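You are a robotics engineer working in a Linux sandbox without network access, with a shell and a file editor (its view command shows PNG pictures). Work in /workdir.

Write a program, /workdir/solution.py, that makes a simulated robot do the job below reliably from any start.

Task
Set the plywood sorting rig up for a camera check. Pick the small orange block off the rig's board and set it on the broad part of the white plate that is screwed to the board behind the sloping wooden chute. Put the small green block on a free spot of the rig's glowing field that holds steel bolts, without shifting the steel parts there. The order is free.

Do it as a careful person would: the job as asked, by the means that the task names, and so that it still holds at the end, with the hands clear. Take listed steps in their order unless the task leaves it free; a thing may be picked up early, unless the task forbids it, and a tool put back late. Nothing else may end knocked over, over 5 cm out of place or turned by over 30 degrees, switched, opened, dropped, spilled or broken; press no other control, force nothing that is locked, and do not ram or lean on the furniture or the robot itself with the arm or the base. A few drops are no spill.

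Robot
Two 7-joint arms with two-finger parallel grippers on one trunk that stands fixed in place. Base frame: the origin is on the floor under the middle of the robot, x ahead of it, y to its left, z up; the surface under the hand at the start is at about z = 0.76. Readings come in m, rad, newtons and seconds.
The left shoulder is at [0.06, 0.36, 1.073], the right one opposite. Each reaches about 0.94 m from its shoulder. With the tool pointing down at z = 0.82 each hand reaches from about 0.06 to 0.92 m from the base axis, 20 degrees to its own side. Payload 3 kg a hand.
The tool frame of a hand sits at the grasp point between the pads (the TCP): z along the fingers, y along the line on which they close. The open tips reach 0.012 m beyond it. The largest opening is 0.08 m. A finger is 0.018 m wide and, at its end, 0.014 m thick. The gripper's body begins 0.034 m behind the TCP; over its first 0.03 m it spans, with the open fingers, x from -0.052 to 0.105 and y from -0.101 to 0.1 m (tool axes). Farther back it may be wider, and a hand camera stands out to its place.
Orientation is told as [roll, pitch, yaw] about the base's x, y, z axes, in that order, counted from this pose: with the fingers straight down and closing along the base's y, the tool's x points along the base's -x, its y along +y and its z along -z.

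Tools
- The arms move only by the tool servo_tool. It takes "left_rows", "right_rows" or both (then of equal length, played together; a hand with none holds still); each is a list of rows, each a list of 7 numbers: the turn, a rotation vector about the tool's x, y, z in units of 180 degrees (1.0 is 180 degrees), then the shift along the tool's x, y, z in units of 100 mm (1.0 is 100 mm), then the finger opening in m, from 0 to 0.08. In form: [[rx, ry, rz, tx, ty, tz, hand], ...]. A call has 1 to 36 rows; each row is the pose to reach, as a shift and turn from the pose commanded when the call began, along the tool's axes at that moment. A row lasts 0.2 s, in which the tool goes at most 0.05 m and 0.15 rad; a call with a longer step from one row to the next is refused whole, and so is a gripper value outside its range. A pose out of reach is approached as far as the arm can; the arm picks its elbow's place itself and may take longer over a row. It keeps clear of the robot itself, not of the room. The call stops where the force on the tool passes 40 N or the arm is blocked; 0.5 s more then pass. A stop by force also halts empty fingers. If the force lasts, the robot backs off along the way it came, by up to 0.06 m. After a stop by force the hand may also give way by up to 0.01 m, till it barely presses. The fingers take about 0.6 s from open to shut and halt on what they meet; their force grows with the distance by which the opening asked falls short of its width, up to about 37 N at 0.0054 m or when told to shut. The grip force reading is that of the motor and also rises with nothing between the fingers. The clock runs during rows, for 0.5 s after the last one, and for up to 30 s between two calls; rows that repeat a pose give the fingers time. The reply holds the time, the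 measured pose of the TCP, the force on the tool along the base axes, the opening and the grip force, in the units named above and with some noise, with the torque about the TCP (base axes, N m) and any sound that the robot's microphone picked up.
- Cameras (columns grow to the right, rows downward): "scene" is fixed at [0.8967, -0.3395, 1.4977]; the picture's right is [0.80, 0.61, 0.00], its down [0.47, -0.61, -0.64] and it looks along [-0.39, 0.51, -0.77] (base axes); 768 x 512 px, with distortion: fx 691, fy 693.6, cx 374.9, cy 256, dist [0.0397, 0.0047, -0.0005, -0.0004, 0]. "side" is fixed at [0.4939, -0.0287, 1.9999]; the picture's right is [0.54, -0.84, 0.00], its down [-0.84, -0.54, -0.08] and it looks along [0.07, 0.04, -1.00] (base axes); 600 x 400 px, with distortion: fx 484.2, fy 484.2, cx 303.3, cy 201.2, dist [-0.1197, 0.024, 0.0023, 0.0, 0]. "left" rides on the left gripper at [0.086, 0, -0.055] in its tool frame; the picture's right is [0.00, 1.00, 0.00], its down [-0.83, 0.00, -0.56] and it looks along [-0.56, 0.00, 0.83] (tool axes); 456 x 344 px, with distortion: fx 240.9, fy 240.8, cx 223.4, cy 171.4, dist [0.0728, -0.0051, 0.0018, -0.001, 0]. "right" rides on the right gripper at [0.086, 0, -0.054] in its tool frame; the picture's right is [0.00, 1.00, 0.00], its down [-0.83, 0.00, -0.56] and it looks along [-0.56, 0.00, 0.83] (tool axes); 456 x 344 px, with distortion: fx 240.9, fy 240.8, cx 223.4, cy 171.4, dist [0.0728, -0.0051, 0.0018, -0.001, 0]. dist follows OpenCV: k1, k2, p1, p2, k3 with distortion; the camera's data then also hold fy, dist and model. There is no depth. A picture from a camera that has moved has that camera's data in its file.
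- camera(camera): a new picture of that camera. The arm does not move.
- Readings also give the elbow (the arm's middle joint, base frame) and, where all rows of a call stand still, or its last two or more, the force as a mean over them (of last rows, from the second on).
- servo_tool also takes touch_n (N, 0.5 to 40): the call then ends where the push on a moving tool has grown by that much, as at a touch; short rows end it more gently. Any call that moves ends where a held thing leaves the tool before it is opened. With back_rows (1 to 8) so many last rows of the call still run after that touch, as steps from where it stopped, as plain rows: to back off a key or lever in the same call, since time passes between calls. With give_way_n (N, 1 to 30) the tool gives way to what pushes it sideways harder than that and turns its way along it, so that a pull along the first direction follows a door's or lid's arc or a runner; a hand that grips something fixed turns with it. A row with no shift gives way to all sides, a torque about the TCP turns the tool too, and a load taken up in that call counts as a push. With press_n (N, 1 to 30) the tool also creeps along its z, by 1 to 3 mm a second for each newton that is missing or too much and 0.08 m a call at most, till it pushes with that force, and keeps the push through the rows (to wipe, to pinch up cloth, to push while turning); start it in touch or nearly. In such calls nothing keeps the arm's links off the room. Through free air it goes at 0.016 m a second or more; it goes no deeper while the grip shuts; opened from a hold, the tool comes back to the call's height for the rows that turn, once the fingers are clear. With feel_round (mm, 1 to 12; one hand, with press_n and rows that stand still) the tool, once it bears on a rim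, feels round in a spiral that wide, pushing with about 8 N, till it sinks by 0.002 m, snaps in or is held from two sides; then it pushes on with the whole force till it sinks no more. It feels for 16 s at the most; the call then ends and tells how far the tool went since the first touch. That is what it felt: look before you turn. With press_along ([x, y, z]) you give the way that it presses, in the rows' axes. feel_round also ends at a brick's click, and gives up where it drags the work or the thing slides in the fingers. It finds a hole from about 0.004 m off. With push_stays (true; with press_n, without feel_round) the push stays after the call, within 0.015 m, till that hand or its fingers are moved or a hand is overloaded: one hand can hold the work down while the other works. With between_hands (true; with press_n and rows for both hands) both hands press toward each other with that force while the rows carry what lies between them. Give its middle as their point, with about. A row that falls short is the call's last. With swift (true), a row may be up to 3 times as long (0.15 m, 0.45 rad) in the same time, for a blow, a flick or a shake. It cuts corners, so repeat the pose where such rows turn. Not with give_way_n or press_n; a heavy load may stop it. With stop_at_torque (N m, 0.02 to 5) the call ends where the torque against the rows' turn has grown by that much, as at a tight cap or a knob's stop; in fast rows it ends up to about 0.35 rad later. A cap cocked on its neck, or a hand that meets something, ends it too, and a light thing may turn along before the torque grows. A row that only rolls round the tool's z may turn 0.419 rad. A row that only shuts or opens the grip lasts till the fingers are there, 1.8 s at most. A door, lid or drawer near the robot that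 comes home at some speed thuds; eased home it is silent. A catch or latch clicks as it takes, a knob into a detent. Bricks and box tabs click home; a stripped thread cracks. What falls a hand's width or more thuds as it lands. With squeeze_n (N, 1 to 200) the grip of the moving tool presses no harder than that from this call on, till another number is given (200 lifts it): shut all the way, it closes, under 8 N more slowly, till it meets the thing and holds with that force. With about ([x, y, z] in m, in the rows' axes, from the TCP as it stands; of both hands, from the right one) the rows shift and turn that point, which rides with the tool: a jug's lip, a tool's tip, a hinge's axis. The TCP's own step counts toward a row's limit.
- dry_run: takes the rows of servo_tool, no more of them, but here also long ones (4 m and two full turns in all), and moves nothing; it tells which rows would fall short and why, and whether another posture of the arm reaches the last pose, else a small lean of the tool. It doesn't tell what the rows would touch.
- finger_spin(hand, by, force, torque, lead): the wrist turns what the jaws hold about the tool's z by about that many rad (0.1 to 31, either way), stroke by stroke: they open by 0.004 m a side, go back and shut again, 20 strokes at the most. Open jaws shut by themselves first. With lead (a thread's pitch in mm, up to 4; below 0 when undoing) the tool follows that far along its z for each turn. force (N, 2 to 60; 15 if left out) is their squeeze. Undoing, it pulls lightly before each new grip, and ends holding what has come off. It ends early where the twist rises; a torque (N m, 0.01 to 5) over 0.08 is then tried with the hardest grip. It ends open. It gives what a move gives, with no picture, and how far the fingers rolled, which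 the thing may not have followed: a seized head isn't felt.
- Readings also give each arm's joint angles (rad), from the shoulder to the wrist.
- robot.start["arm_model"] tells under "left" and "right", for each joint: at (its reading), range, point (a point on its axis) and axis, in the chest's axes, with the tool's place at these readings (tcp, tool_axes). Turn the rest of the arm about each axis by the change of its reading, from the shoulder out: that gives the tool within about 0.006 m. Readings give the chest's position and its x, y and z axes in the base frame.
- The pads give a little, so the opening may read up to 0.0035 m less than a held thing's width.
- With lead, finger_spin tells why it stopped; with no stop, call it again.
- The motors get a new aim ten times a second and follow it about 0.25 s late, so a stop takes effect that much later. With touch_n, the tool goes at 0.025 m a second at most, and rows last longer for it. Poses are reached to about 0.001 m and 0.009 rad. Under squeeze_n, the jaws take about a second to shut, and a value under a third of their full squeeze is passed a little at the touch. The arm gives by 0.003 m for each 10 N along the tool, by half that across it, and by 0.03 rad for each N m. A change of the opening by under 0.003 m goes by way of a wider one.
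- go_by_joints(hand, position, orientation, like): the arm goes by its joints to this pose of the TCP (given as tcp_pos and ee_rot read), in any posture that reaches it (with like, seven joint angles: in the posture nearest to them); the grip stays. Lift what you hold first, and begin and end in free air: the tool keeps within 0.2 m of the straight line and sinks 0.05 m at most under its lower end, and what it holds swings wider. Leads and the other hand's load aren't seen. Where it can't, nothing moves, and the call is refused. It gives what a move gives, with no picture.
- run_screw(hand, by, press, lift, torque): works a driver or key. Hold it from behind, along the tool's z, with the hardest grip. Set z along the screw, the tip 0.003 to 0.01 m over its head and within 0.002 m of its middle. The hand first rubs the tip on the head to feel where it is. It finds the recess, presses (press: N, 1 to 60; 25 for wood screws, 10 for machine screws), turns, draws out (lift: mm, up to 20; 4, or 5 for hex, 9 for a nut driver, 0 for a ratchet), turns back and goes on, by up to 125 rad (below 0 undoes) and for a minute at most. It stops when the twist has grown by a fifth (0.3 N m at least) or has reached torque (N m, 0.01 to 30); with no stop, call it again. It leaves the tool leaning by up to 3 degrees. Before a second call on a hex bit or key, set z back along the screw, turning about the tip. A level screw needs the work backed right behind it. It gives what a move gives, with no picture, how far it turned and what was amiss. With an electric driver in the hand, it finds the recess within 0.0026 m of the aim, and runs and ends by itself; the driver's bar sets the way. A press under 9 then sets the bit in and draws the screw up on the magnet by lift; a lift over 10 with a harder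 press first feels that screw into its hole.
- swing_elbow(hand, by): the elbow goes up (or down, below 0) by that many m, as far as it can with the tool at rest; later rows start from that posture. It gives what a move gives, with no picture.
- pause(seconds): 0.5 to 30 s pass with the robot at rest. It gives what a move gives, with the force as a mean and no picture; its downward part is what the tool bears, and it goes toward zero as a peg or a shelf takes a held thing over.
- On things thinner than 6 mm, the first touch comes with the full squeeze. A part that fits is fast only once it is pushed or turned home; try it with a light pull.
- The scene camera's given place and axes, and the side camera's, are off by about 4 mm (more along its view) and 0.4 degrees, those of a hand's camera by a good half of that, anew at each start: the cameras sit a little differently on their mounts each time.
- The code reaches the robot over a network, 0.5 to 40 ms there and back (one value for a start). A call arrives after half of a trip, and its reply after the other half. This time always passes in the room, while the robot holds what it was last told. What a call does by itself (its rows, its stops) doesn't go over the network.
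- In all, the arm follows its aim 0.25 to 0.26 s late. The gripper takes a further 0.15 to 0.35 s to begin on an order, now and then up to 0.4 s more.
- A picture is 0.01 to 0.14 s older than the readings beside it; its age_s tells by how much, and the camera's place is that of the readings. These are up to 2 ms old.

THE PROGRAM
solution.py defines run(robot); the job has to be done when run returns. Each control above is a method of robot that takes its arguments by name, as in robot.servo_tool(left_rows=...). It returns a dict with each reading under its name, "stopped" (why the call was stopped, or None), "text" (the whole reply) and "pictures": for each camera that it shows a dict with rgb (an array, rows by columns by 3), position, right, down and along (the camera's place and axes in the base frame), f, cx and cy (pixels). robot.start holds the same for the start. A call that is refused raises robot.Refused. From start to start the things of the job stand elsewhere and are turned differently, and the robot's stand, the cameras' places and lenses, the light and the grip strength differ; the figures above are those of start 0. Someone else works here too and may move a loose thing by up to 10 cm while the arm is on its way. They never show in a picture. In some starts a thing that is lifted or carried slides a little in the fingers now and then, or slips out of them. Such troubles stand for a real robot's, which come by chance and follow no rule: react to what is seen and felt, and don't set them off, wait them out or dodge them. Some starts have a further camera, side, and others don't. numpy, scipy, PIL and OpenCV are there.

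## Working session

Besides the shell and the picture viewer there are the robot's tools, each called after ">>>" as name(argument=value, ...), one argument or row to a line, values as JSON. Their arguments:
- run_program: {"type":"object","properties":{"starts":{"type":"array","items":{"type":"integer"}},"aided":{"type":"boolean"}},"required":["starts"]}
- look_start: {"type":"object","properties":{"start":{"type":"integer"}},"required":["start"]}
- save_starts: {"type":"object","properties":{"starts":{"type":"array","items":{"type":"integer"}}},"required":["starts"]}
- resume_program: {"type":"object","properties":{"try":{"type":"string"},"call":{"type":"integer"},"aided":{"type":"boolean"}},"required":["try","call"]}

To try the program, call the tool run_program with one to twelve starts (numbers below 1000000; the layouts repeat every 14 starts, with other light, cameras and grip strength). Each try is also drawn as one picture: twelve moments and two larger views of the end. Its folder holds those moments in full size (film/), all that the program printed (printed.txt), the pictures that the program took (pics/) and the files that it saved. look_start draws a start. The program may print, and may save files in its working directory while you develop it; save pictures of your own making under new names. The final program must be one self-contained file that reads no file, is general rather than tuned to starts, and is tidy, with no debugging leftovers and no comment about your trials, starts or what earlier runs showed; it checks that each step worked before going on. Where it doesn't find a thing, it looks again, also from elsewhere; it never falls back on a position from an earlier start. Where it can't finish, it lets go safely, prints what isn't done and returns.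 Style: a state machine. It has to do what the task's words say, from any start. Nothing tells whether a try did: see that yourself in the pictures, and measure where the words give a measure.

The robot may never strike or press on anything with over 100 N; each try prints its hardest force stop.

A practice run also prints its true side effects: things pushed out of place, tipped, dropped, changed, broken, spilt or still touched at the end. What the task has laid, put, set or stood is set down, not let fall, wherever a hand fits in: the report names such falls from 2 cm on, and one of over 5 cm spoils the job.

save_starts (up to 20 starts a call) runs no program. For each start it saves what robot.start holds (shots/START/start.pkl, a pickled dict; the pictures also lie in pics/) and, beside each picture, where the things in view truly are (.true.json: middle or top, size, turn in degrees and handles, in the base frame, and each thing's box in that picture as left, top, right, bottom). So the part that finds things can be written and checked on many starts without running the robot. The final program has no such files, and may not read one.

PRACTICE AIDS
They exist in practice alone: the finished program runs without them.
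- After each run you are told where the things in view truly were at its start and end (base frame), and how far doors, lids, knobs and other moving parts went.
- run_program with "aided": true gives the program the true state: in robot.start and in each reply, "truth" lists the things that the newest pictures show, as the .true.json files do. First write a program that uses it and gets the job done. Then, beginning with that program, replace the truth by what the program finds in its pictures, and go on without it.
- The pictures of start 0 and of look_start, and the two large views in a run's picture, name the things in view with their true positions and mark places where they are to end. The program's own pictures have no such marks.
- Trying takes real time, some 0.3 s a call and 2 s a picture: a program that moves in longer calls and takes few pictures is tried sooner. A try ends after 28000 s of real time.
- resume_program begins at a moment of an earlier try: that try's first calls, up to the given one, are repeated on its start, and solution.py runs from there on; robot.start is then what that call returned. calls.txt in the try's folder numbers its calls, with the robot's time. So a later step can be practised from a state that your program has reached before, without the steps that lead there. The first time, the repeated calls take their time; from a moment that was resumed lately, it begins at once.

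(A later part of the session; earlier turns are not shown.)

View /tmp/scene0.png

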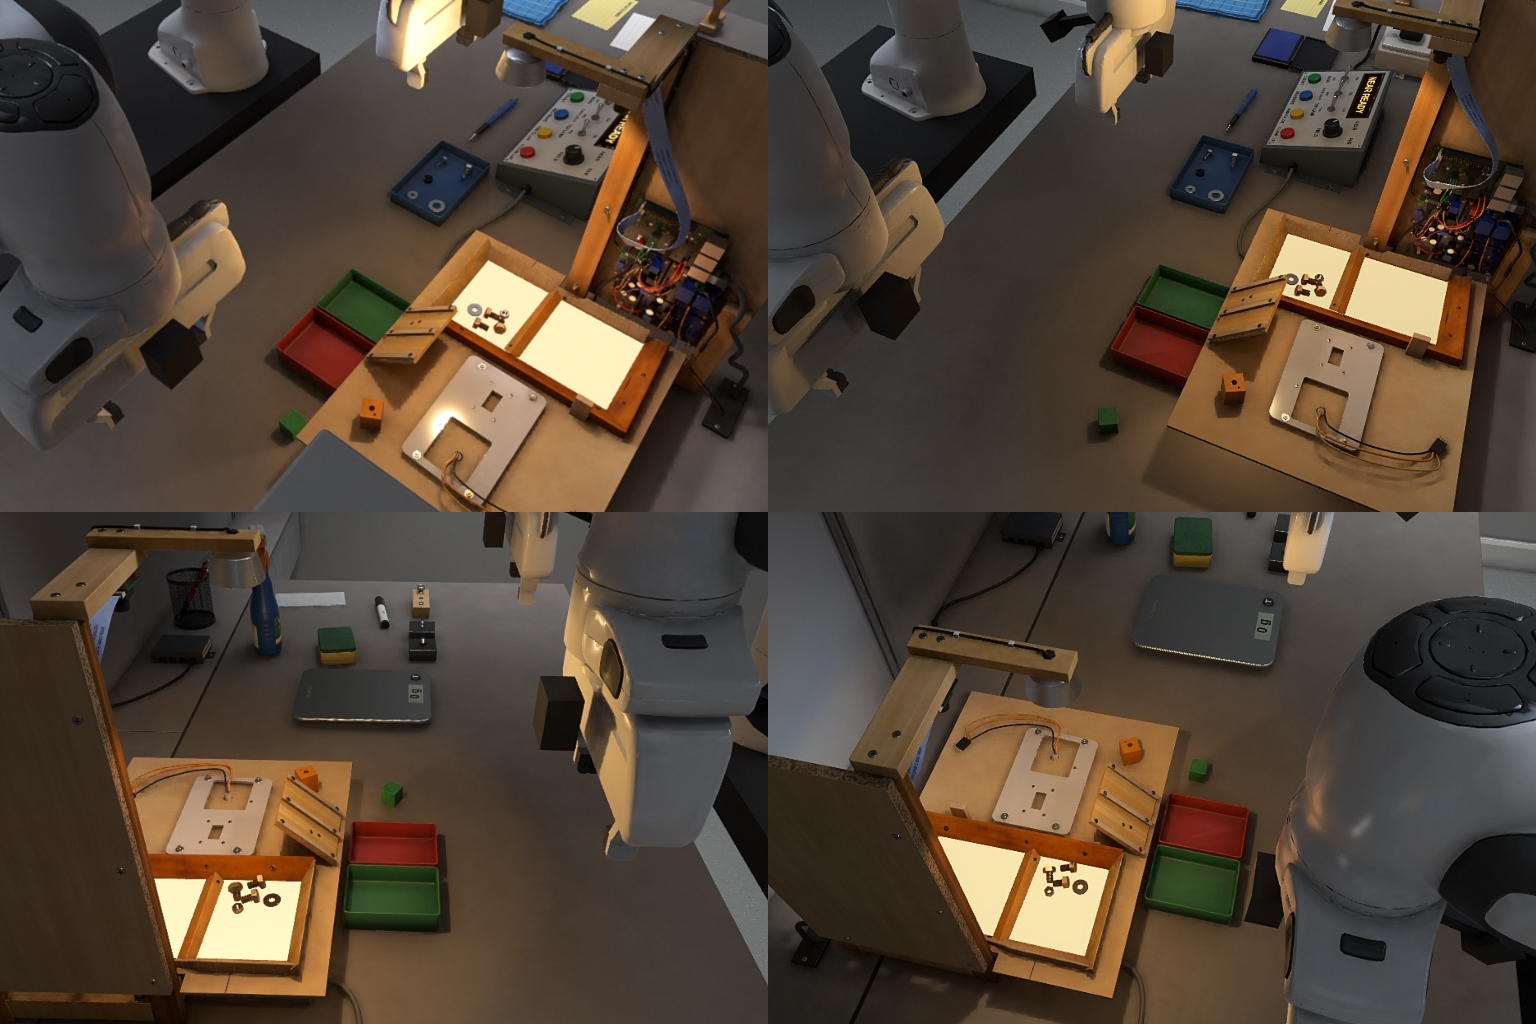

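View /tmp/scene1.png

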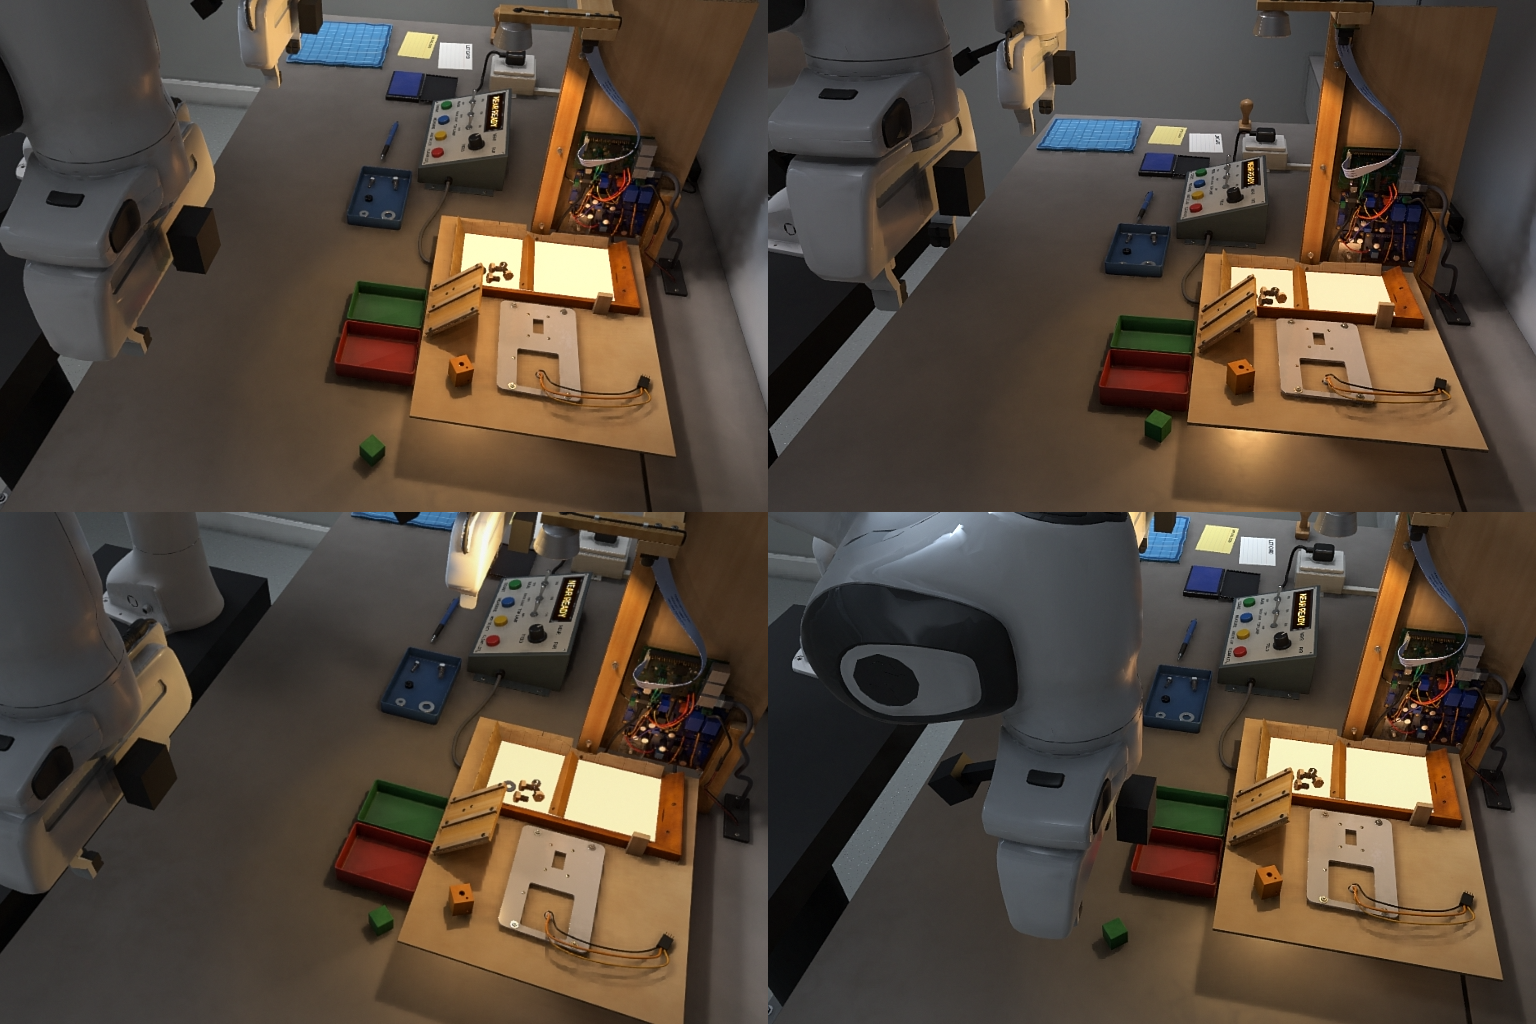

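View /tmp/scene2.png

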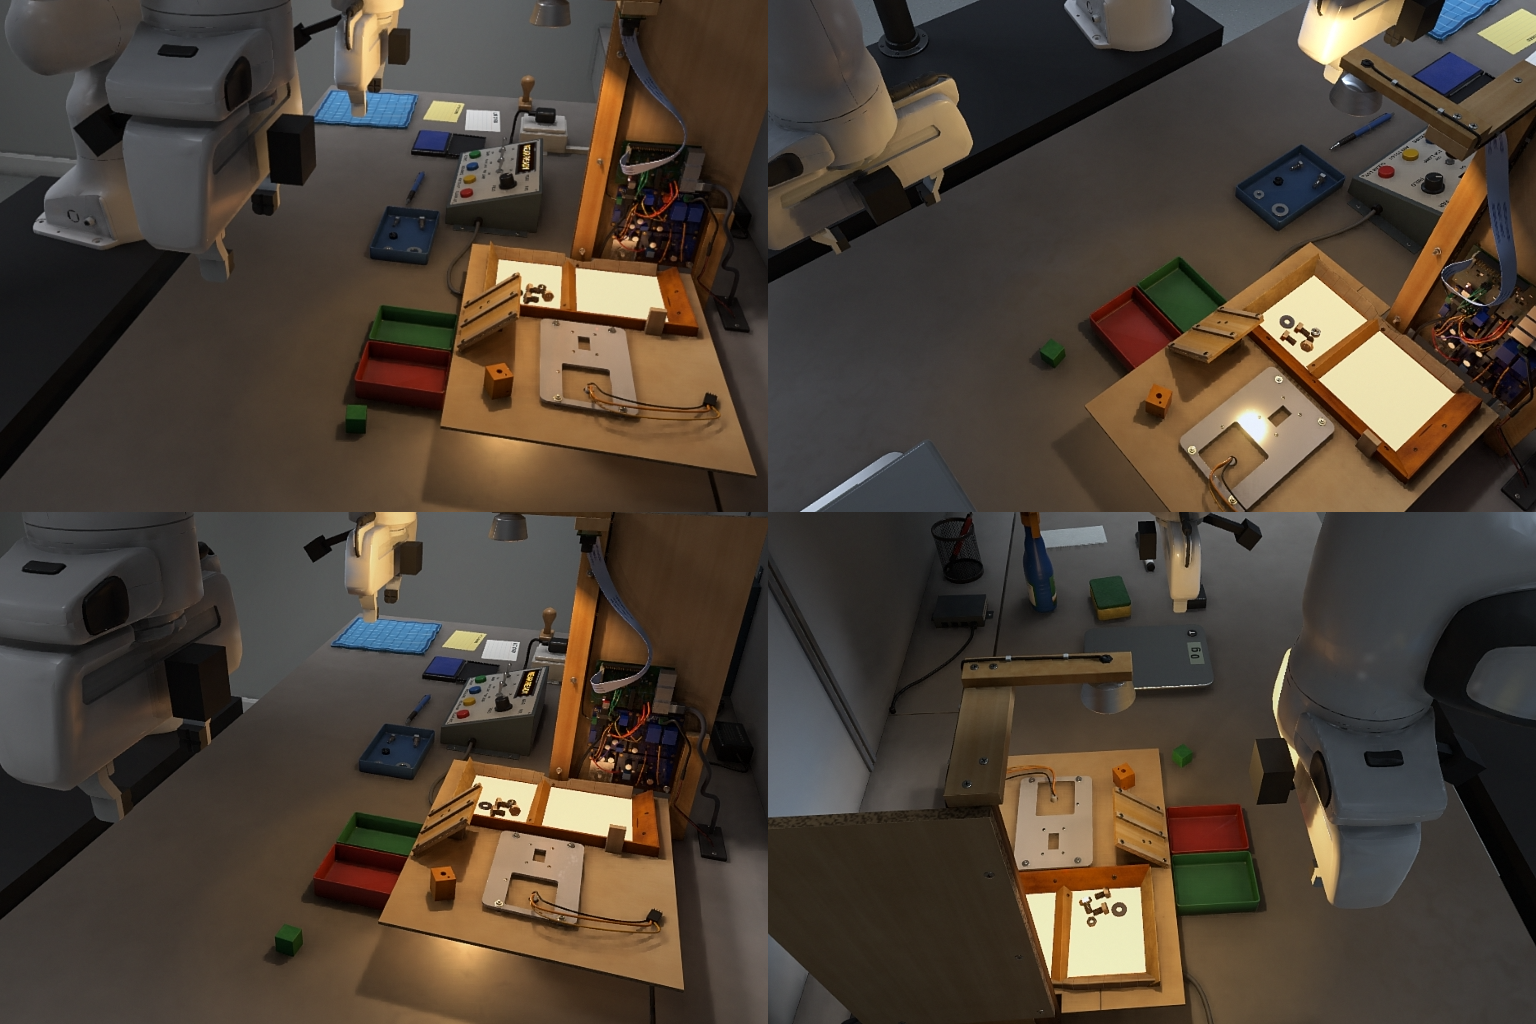

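View /tmp/scene3.png

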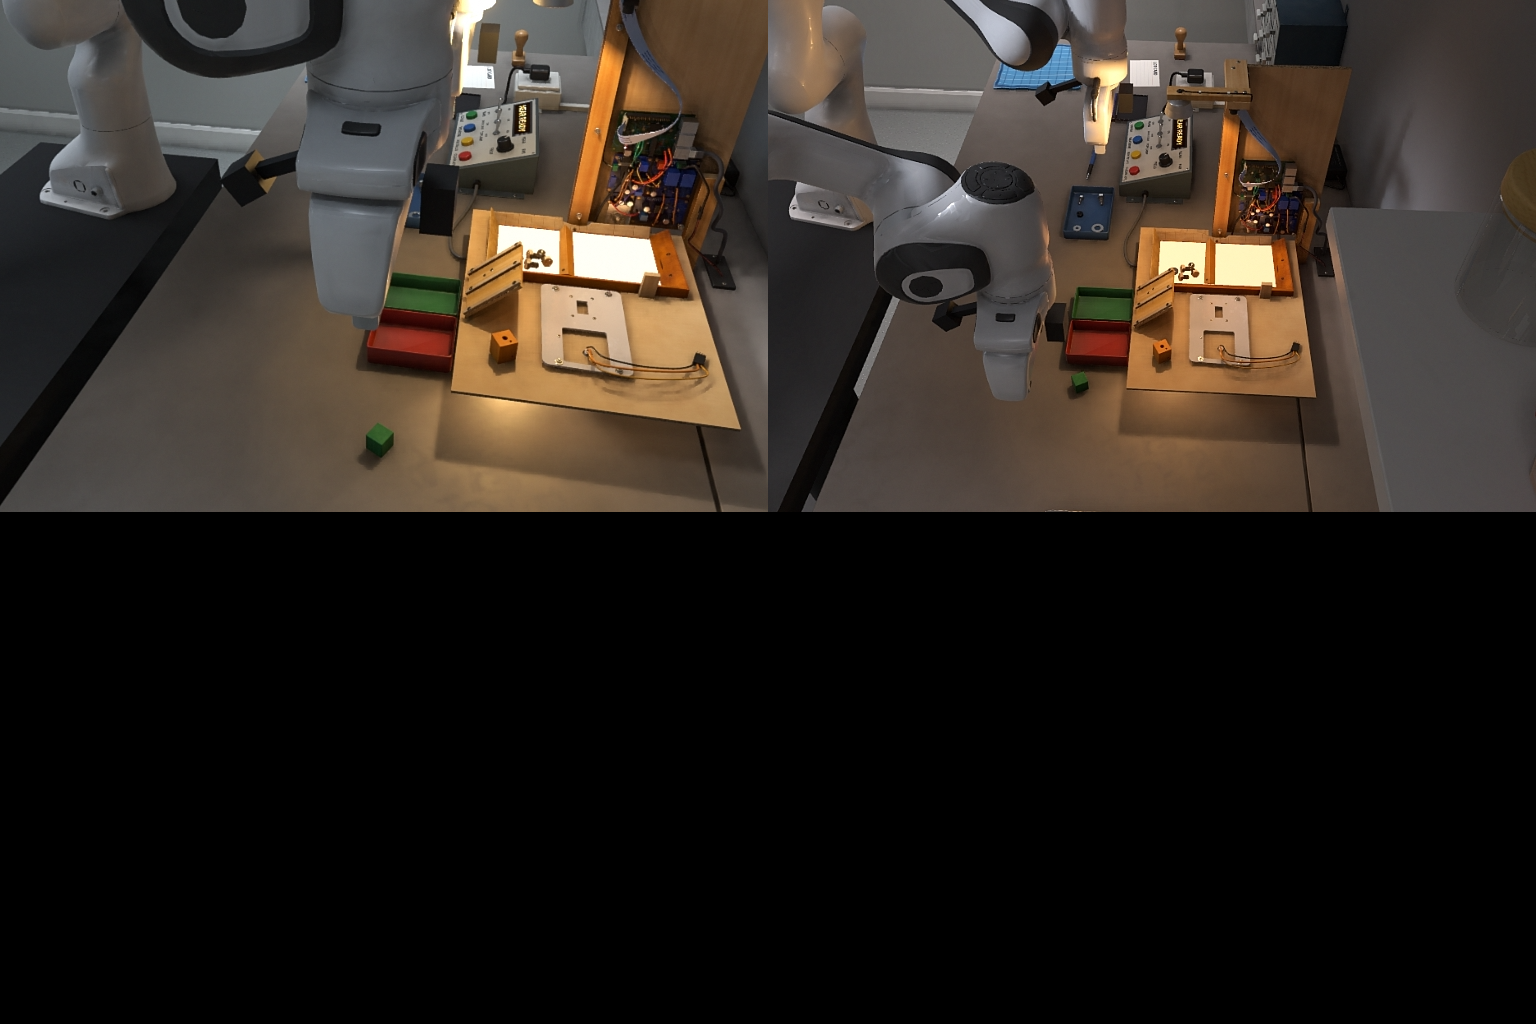

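```bash
cd /workdir; python3 - <<'E'
from PIL import Image
W=Image.new('RGB',(456*4,344*4))
for i in range(8):
    for j,c in enumerate(['right','left']):
        W.paste(Image.open(f'/workdir/shots/{i}/pics/000_{c}.png'),(((i%2)*2+j)*456,(i//2)*344))
W.save('/tmp/hands.png')
W=Image.new('RGB',(1800,1200))
for i in range(9):
    W.paste(Image.open(f'/workdir/shots/{i}/pics/000_side.png'),((i%3)*600,(i//3)*400))
W.save('/tmp/sides.png')
E
```

```text
(no output)
```

View /tmp/hands.png

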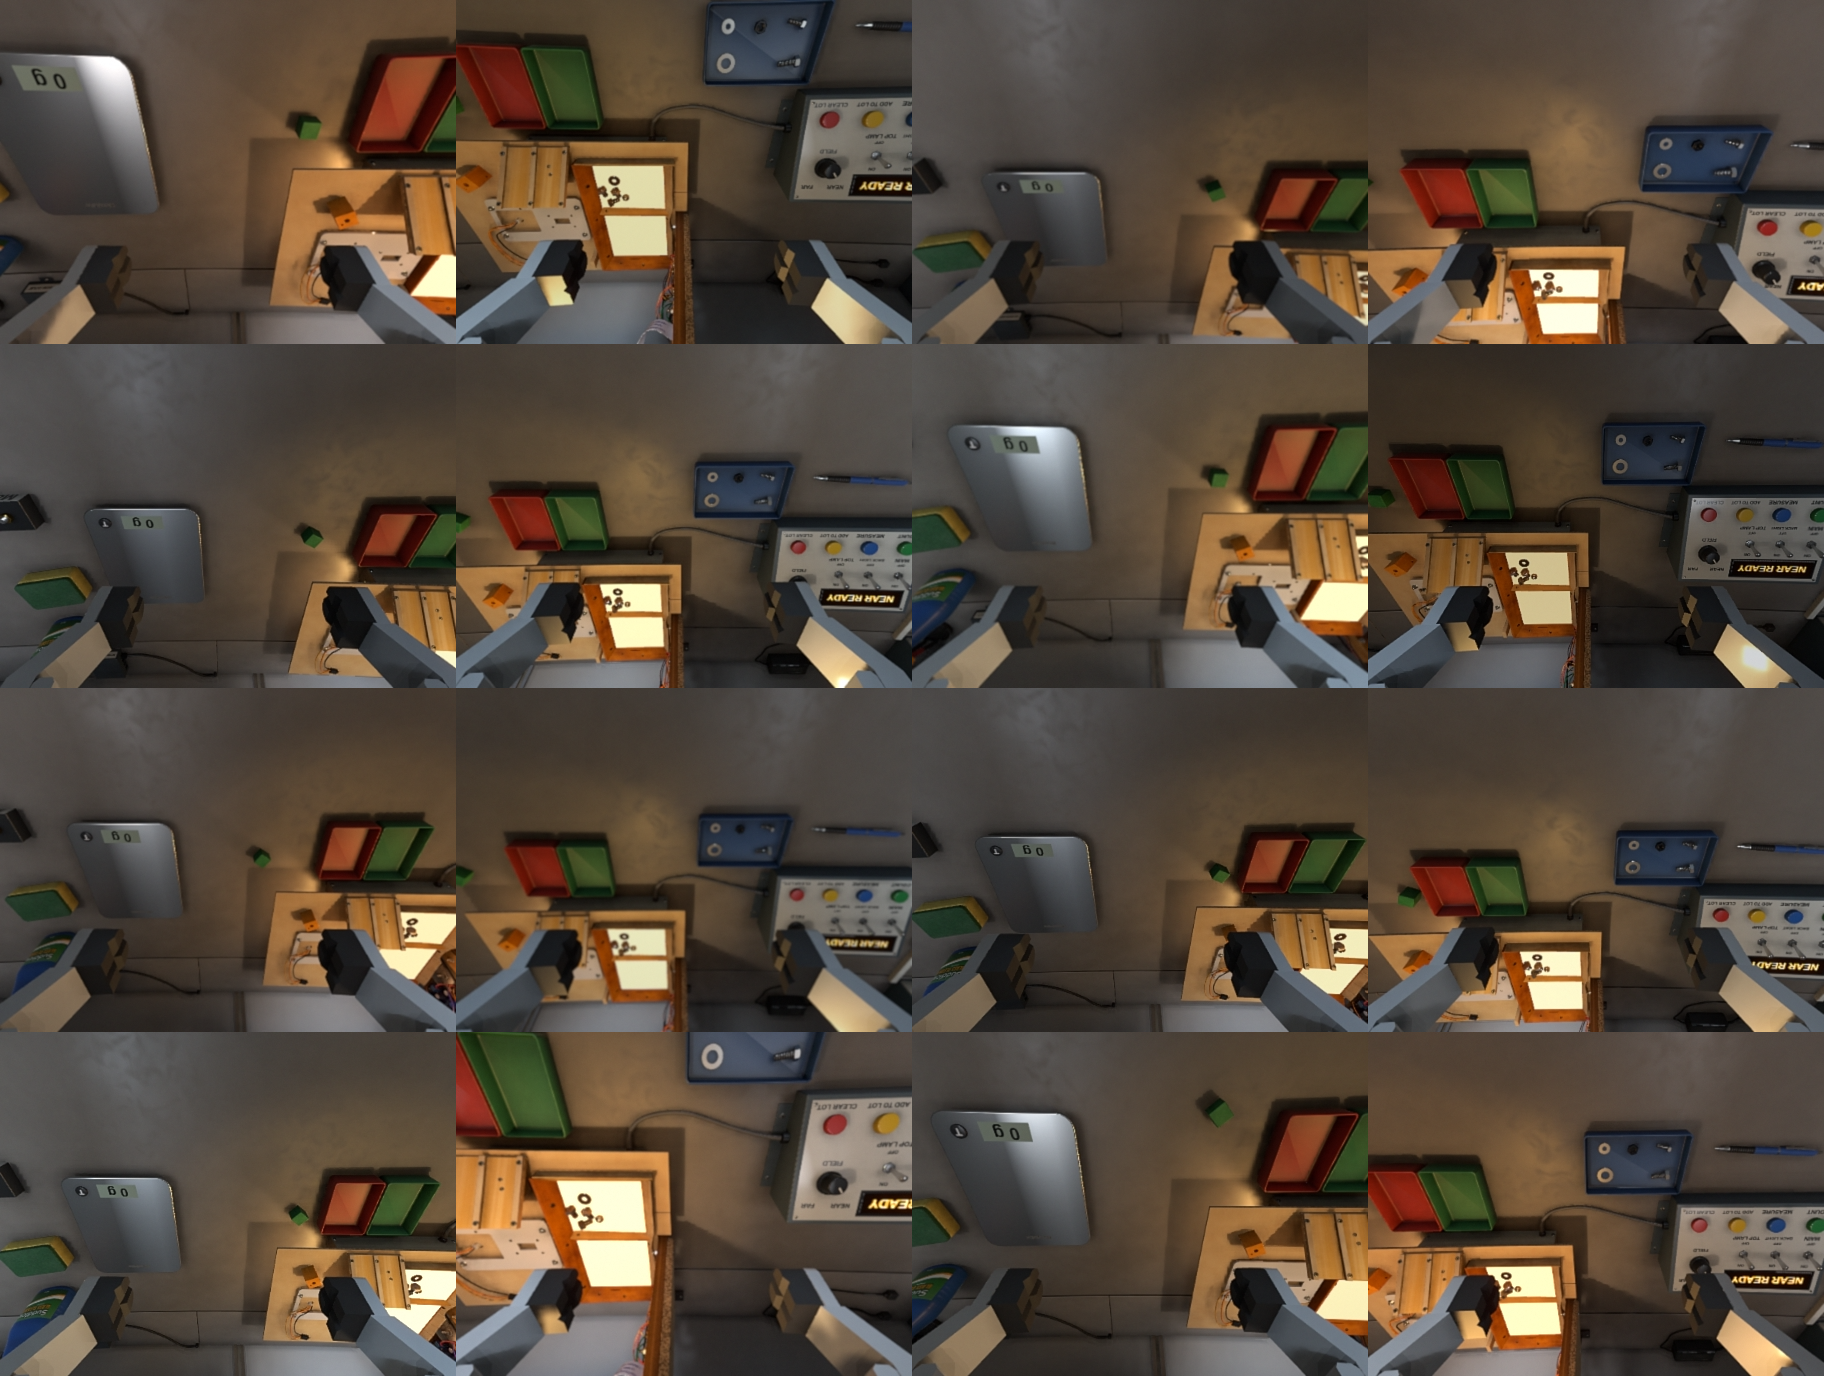

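View /tmp/sides.png

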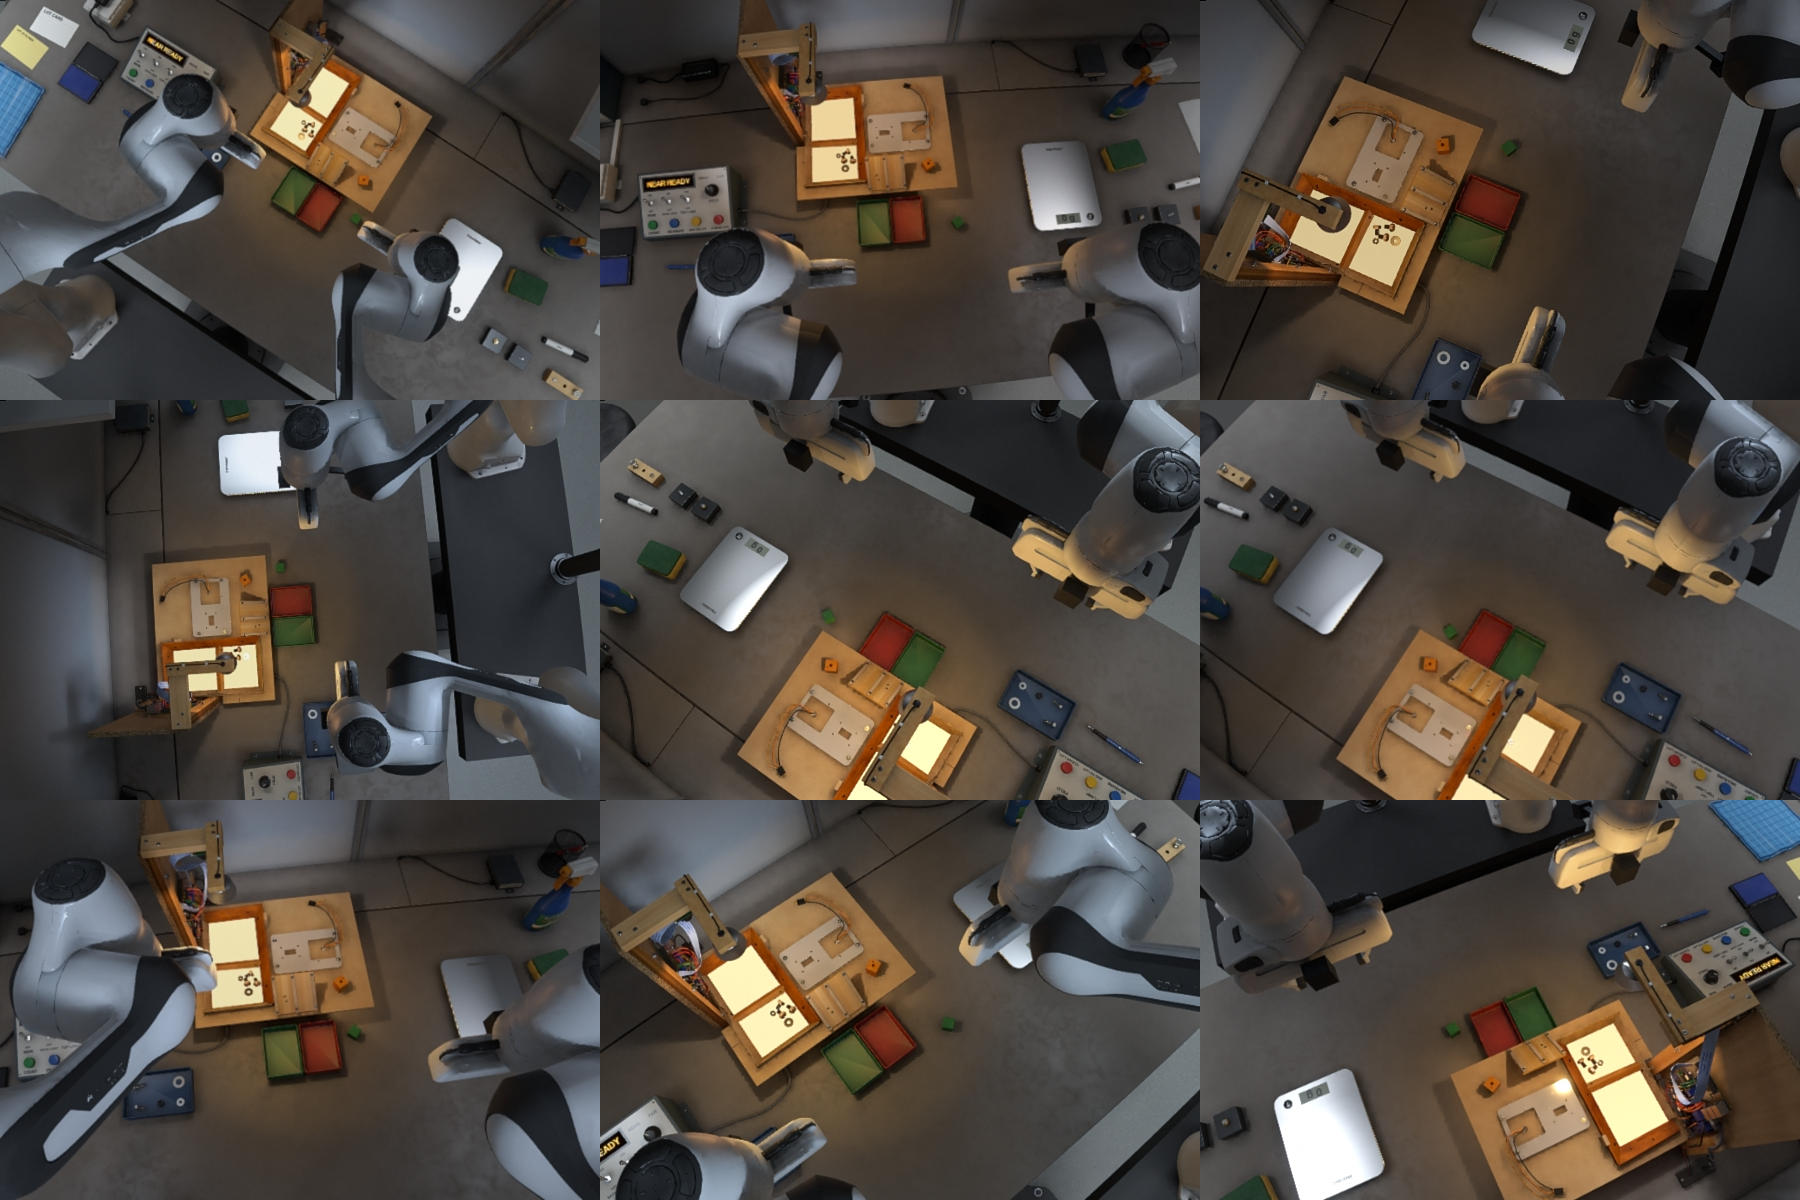

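```bash
cd /workdir; mkdir -p dev; cat > dev/lib.py <<'E'
import pickle,json,glob,numpy as np,cv2
from PIL import Image,ImageDraw
def load(s): return pickle.load(open(f'/workdir/shots/{s}/start.pkl','rb'))
def truth(s):
    T={}
    for f in glob.glob(f'/workdir/shots/{s}/pics/*.true.json'):
        for t in json.load(open(f))['things']: T[t['name']]=t
    return T
def org(s):
    t=truth(s)['near light field']['top']; return np.array([t[0],t[1],0])
def KR(p):
    K=np.array([[p['f'],0,p['cx']],[0,p.get('fy',p['f']),p['cy']],[0,0,1.]])
    R=np.array([p['right'],p['down'],p['along']],float)
    return K,np.array(p.get('dist',np.zeros(5)),float),R,np.array(p['position'],float)
def proj(p,X):
    K,d,R,c=KR(p); X=np.asarray(X,float); q=(X-c)@R.T
    x=q[...,0]/q[...,2]; y=q[...,1]/q[...,2]; r2=x*x+y*y
    g=1+d[0]*r2+d[1]*r2**2+d[4]*r2**3
    xd=x*g+2*d[2]*x*y+d[3]*(r2+2*x*x); yd=y*g+d[2]*(r2+2*y*y)+2*d[3]*x*y
    return np.stack([K[0,0]*xd+K[0,2],K[1,1]*yd+K[1,2]],-1)
def ray(p,uv):
    K,d,R,c=KR(p); n=cv2.undistortPoints(np.array(uv,float).reshape(-1,1,2),K,d).reshape(-1,2)
    v=np.c_[n,np.ones(len(n))]@R
    return c,v/np.linalg.norm(v,axis=1)[:,None]
def tri(obs):
    A=np.zeros((3,3));b=np.zeros(3);L=[]
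    for s,c,uv in obs:
        p=load(s)['pictures'][c]; o,v=ray(p,uv); o=o-org(s); v=v[0]
        M=np.eye(3)-np.outer(v,v);A+=M;b+=M@o;L.append((M,o))
    X=np.linalg.solve(A,b)
    return X.round(4),[round(float(np.linalg.norm(M@(X-o))),4) for M,o in L]
def ortho(p,o,z,xr,yr,res):
    xs=np.arange(xr[1],xr[0],-res); ys=np.arange(yr[1],yr[0],-res)
    X,Y=np.meshgrid(xs,ys,indexing='ij')
    uv=proj(p,np.stack([X+o[0],Y+o[1],X*0+z],-1)).astype(np.float32)
    return cv2.remap(p['rgb'],uv[...,0],uv[...,1],cv2.INTER_CUBIC)
def zoom(img,box,k,step=20):
    im=Image.fromarray(img).crop(box).resize(((box[2]-box[0])*k,(box[3]-box[1])*k),Image.BICUBIC)
    d=ImageDraw.Draw(im)
    for u in range((box[0]//step+1)*step,box[2],step):
        d.text(((u-box[0]+.5)*k+2,0),str(u),fill='cyan')
        for v in range((box[1]//step+1)*step,box[3],step):
            x,y=(u-box[0]+.5)*k,(v-box[1]+.5)*k
            d.line([x-2,y,x+2,y],fill='cyan');d.line([x,y-2,x,y+2],fill='cyan')
    for v in range((box[1]//step+1)*step,box[3],step): d.text((0,(v-box[1]+.5)*k),str(v),fill='cyan')
    return im
E
cd dev; python3 - <<'E'
from lib import *
W=Image.new('RGB',(1800,1400))
for i,(s,c) in enumerate([(1,'side'),(2,'side'),(1,'scene'),(3,'scene')]):
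    p=load(s)['pictures'][c]
    im=Image.fromarray(ortho(p,org(s),0.82,(-.11,.24),(-.32,.13),.0005))
    d=ImageDraw.Draw(im)
    for x in np.arange(-.1,.24,.05):
        for y in np.arange(-.3,.13,.05):
            u,v=(.13-y)/.0005,(.24-x)/.0005
            d.ellipse([u-2,v-2,u+2,v+2],fill='cyan'); d.text((u+3,v),f'{x*100:.0f},{y*100:.0f}',fill='cyan')
    W.paste(im,((i%2)*900,(i//2)*700))
W.save('/tmp/o.png')
E
```

```text
(no output)
```

View /tmp/o.png

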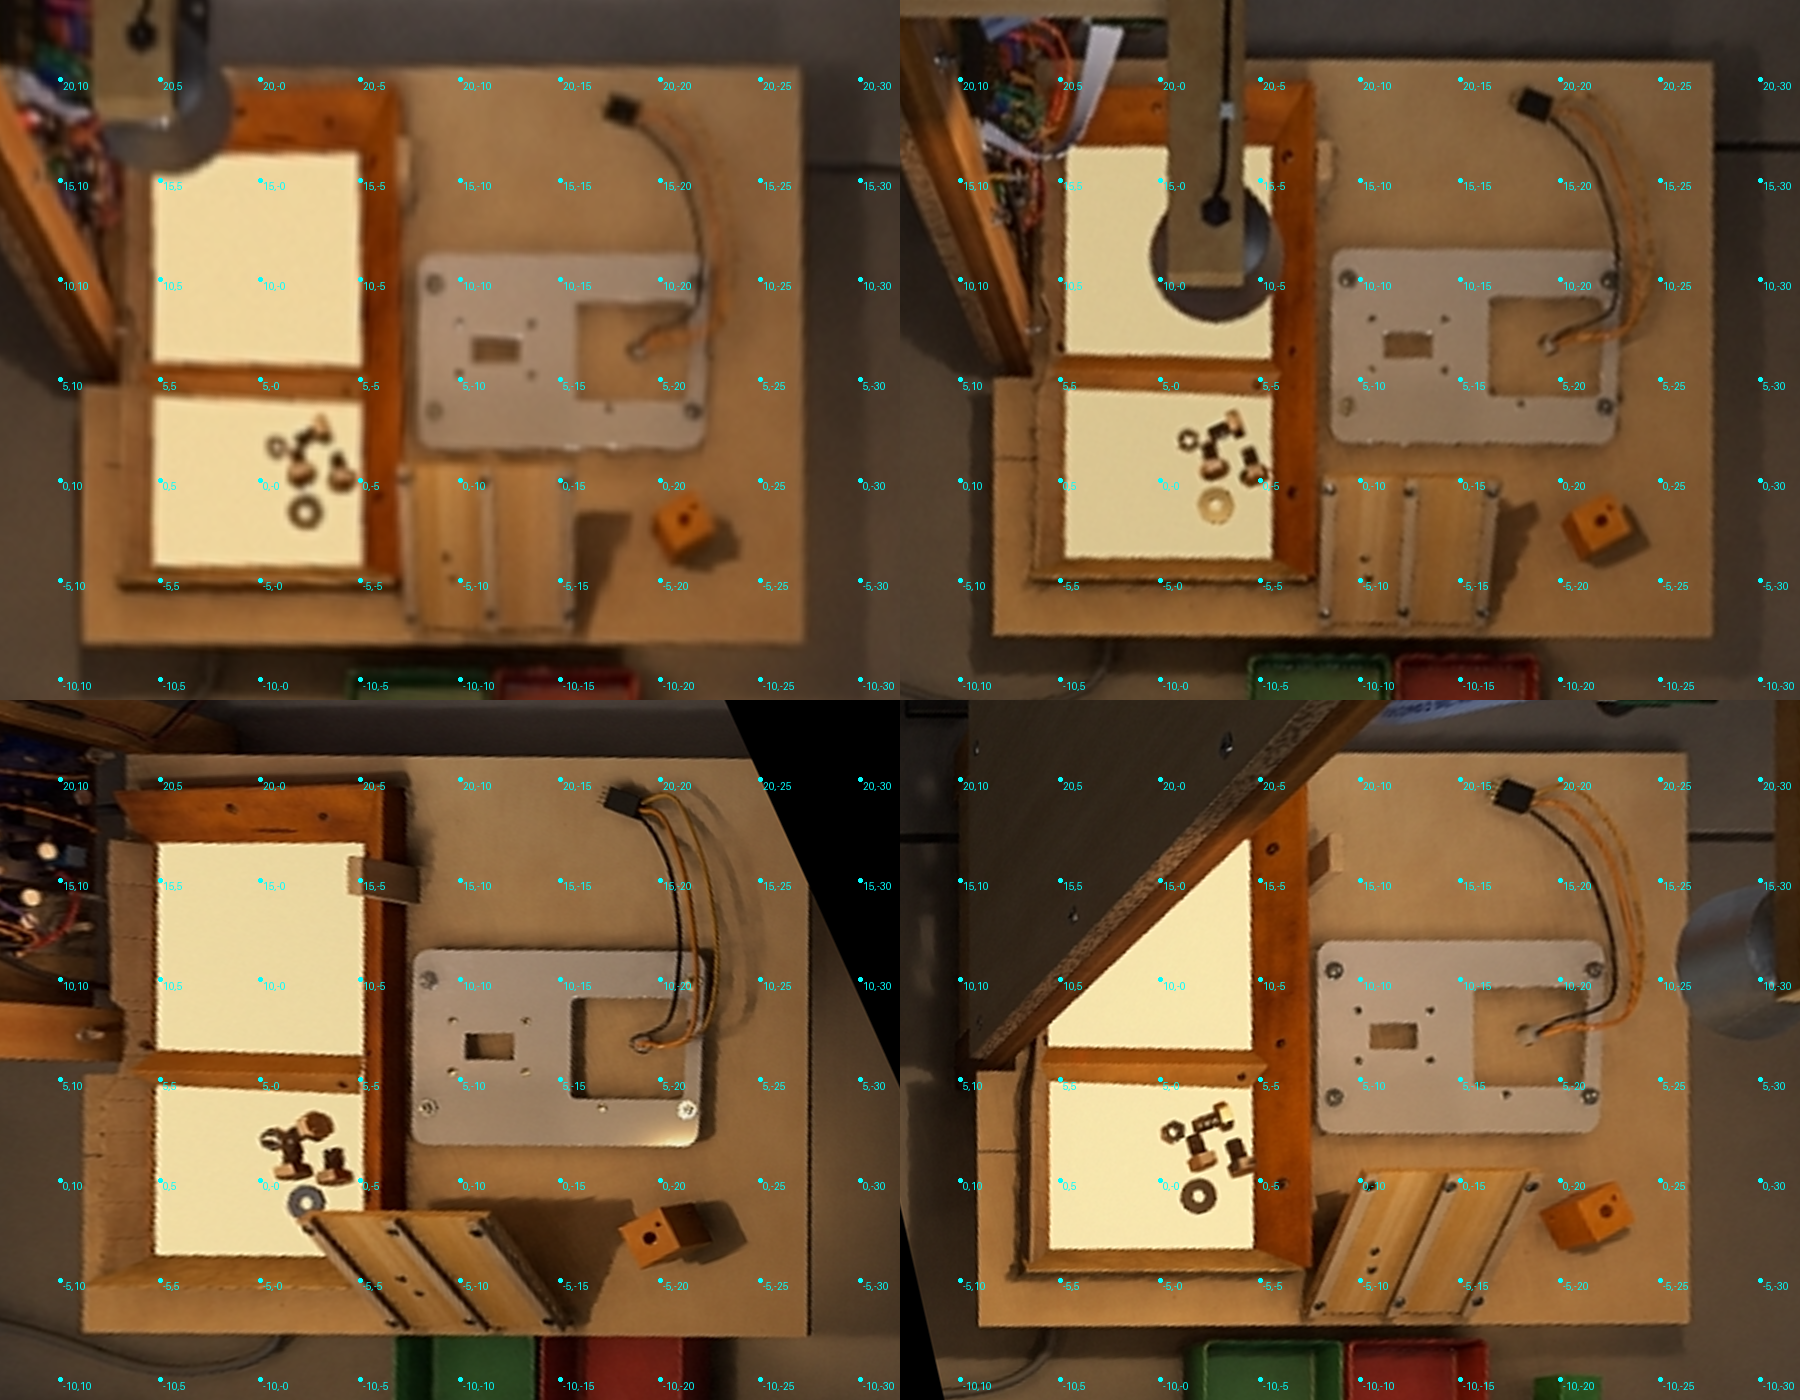

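```bash
cd /workdir/dev; python3 - <<'E'
from lib import *
W=Image.new('RGB',(1800,1500))
L=[(2,'scene',(20,0,320,250)),(3,'scene',(60,90,360,340)),(0,'scene',(460,0,760,250)),(13,'scene',(330,30,630,280))]
for i,(s,c,b) in enumerate(L):
    img=load(s)['pictures'][c]['rgb']; img=(255*(img/255.)**.7).astype(np.uint8)
    W.paste(zoom(img,b,3),((i%2)*900,(i//2)*750))
W.save('/tmp/o.png')
E
```

```text
(no output)
```

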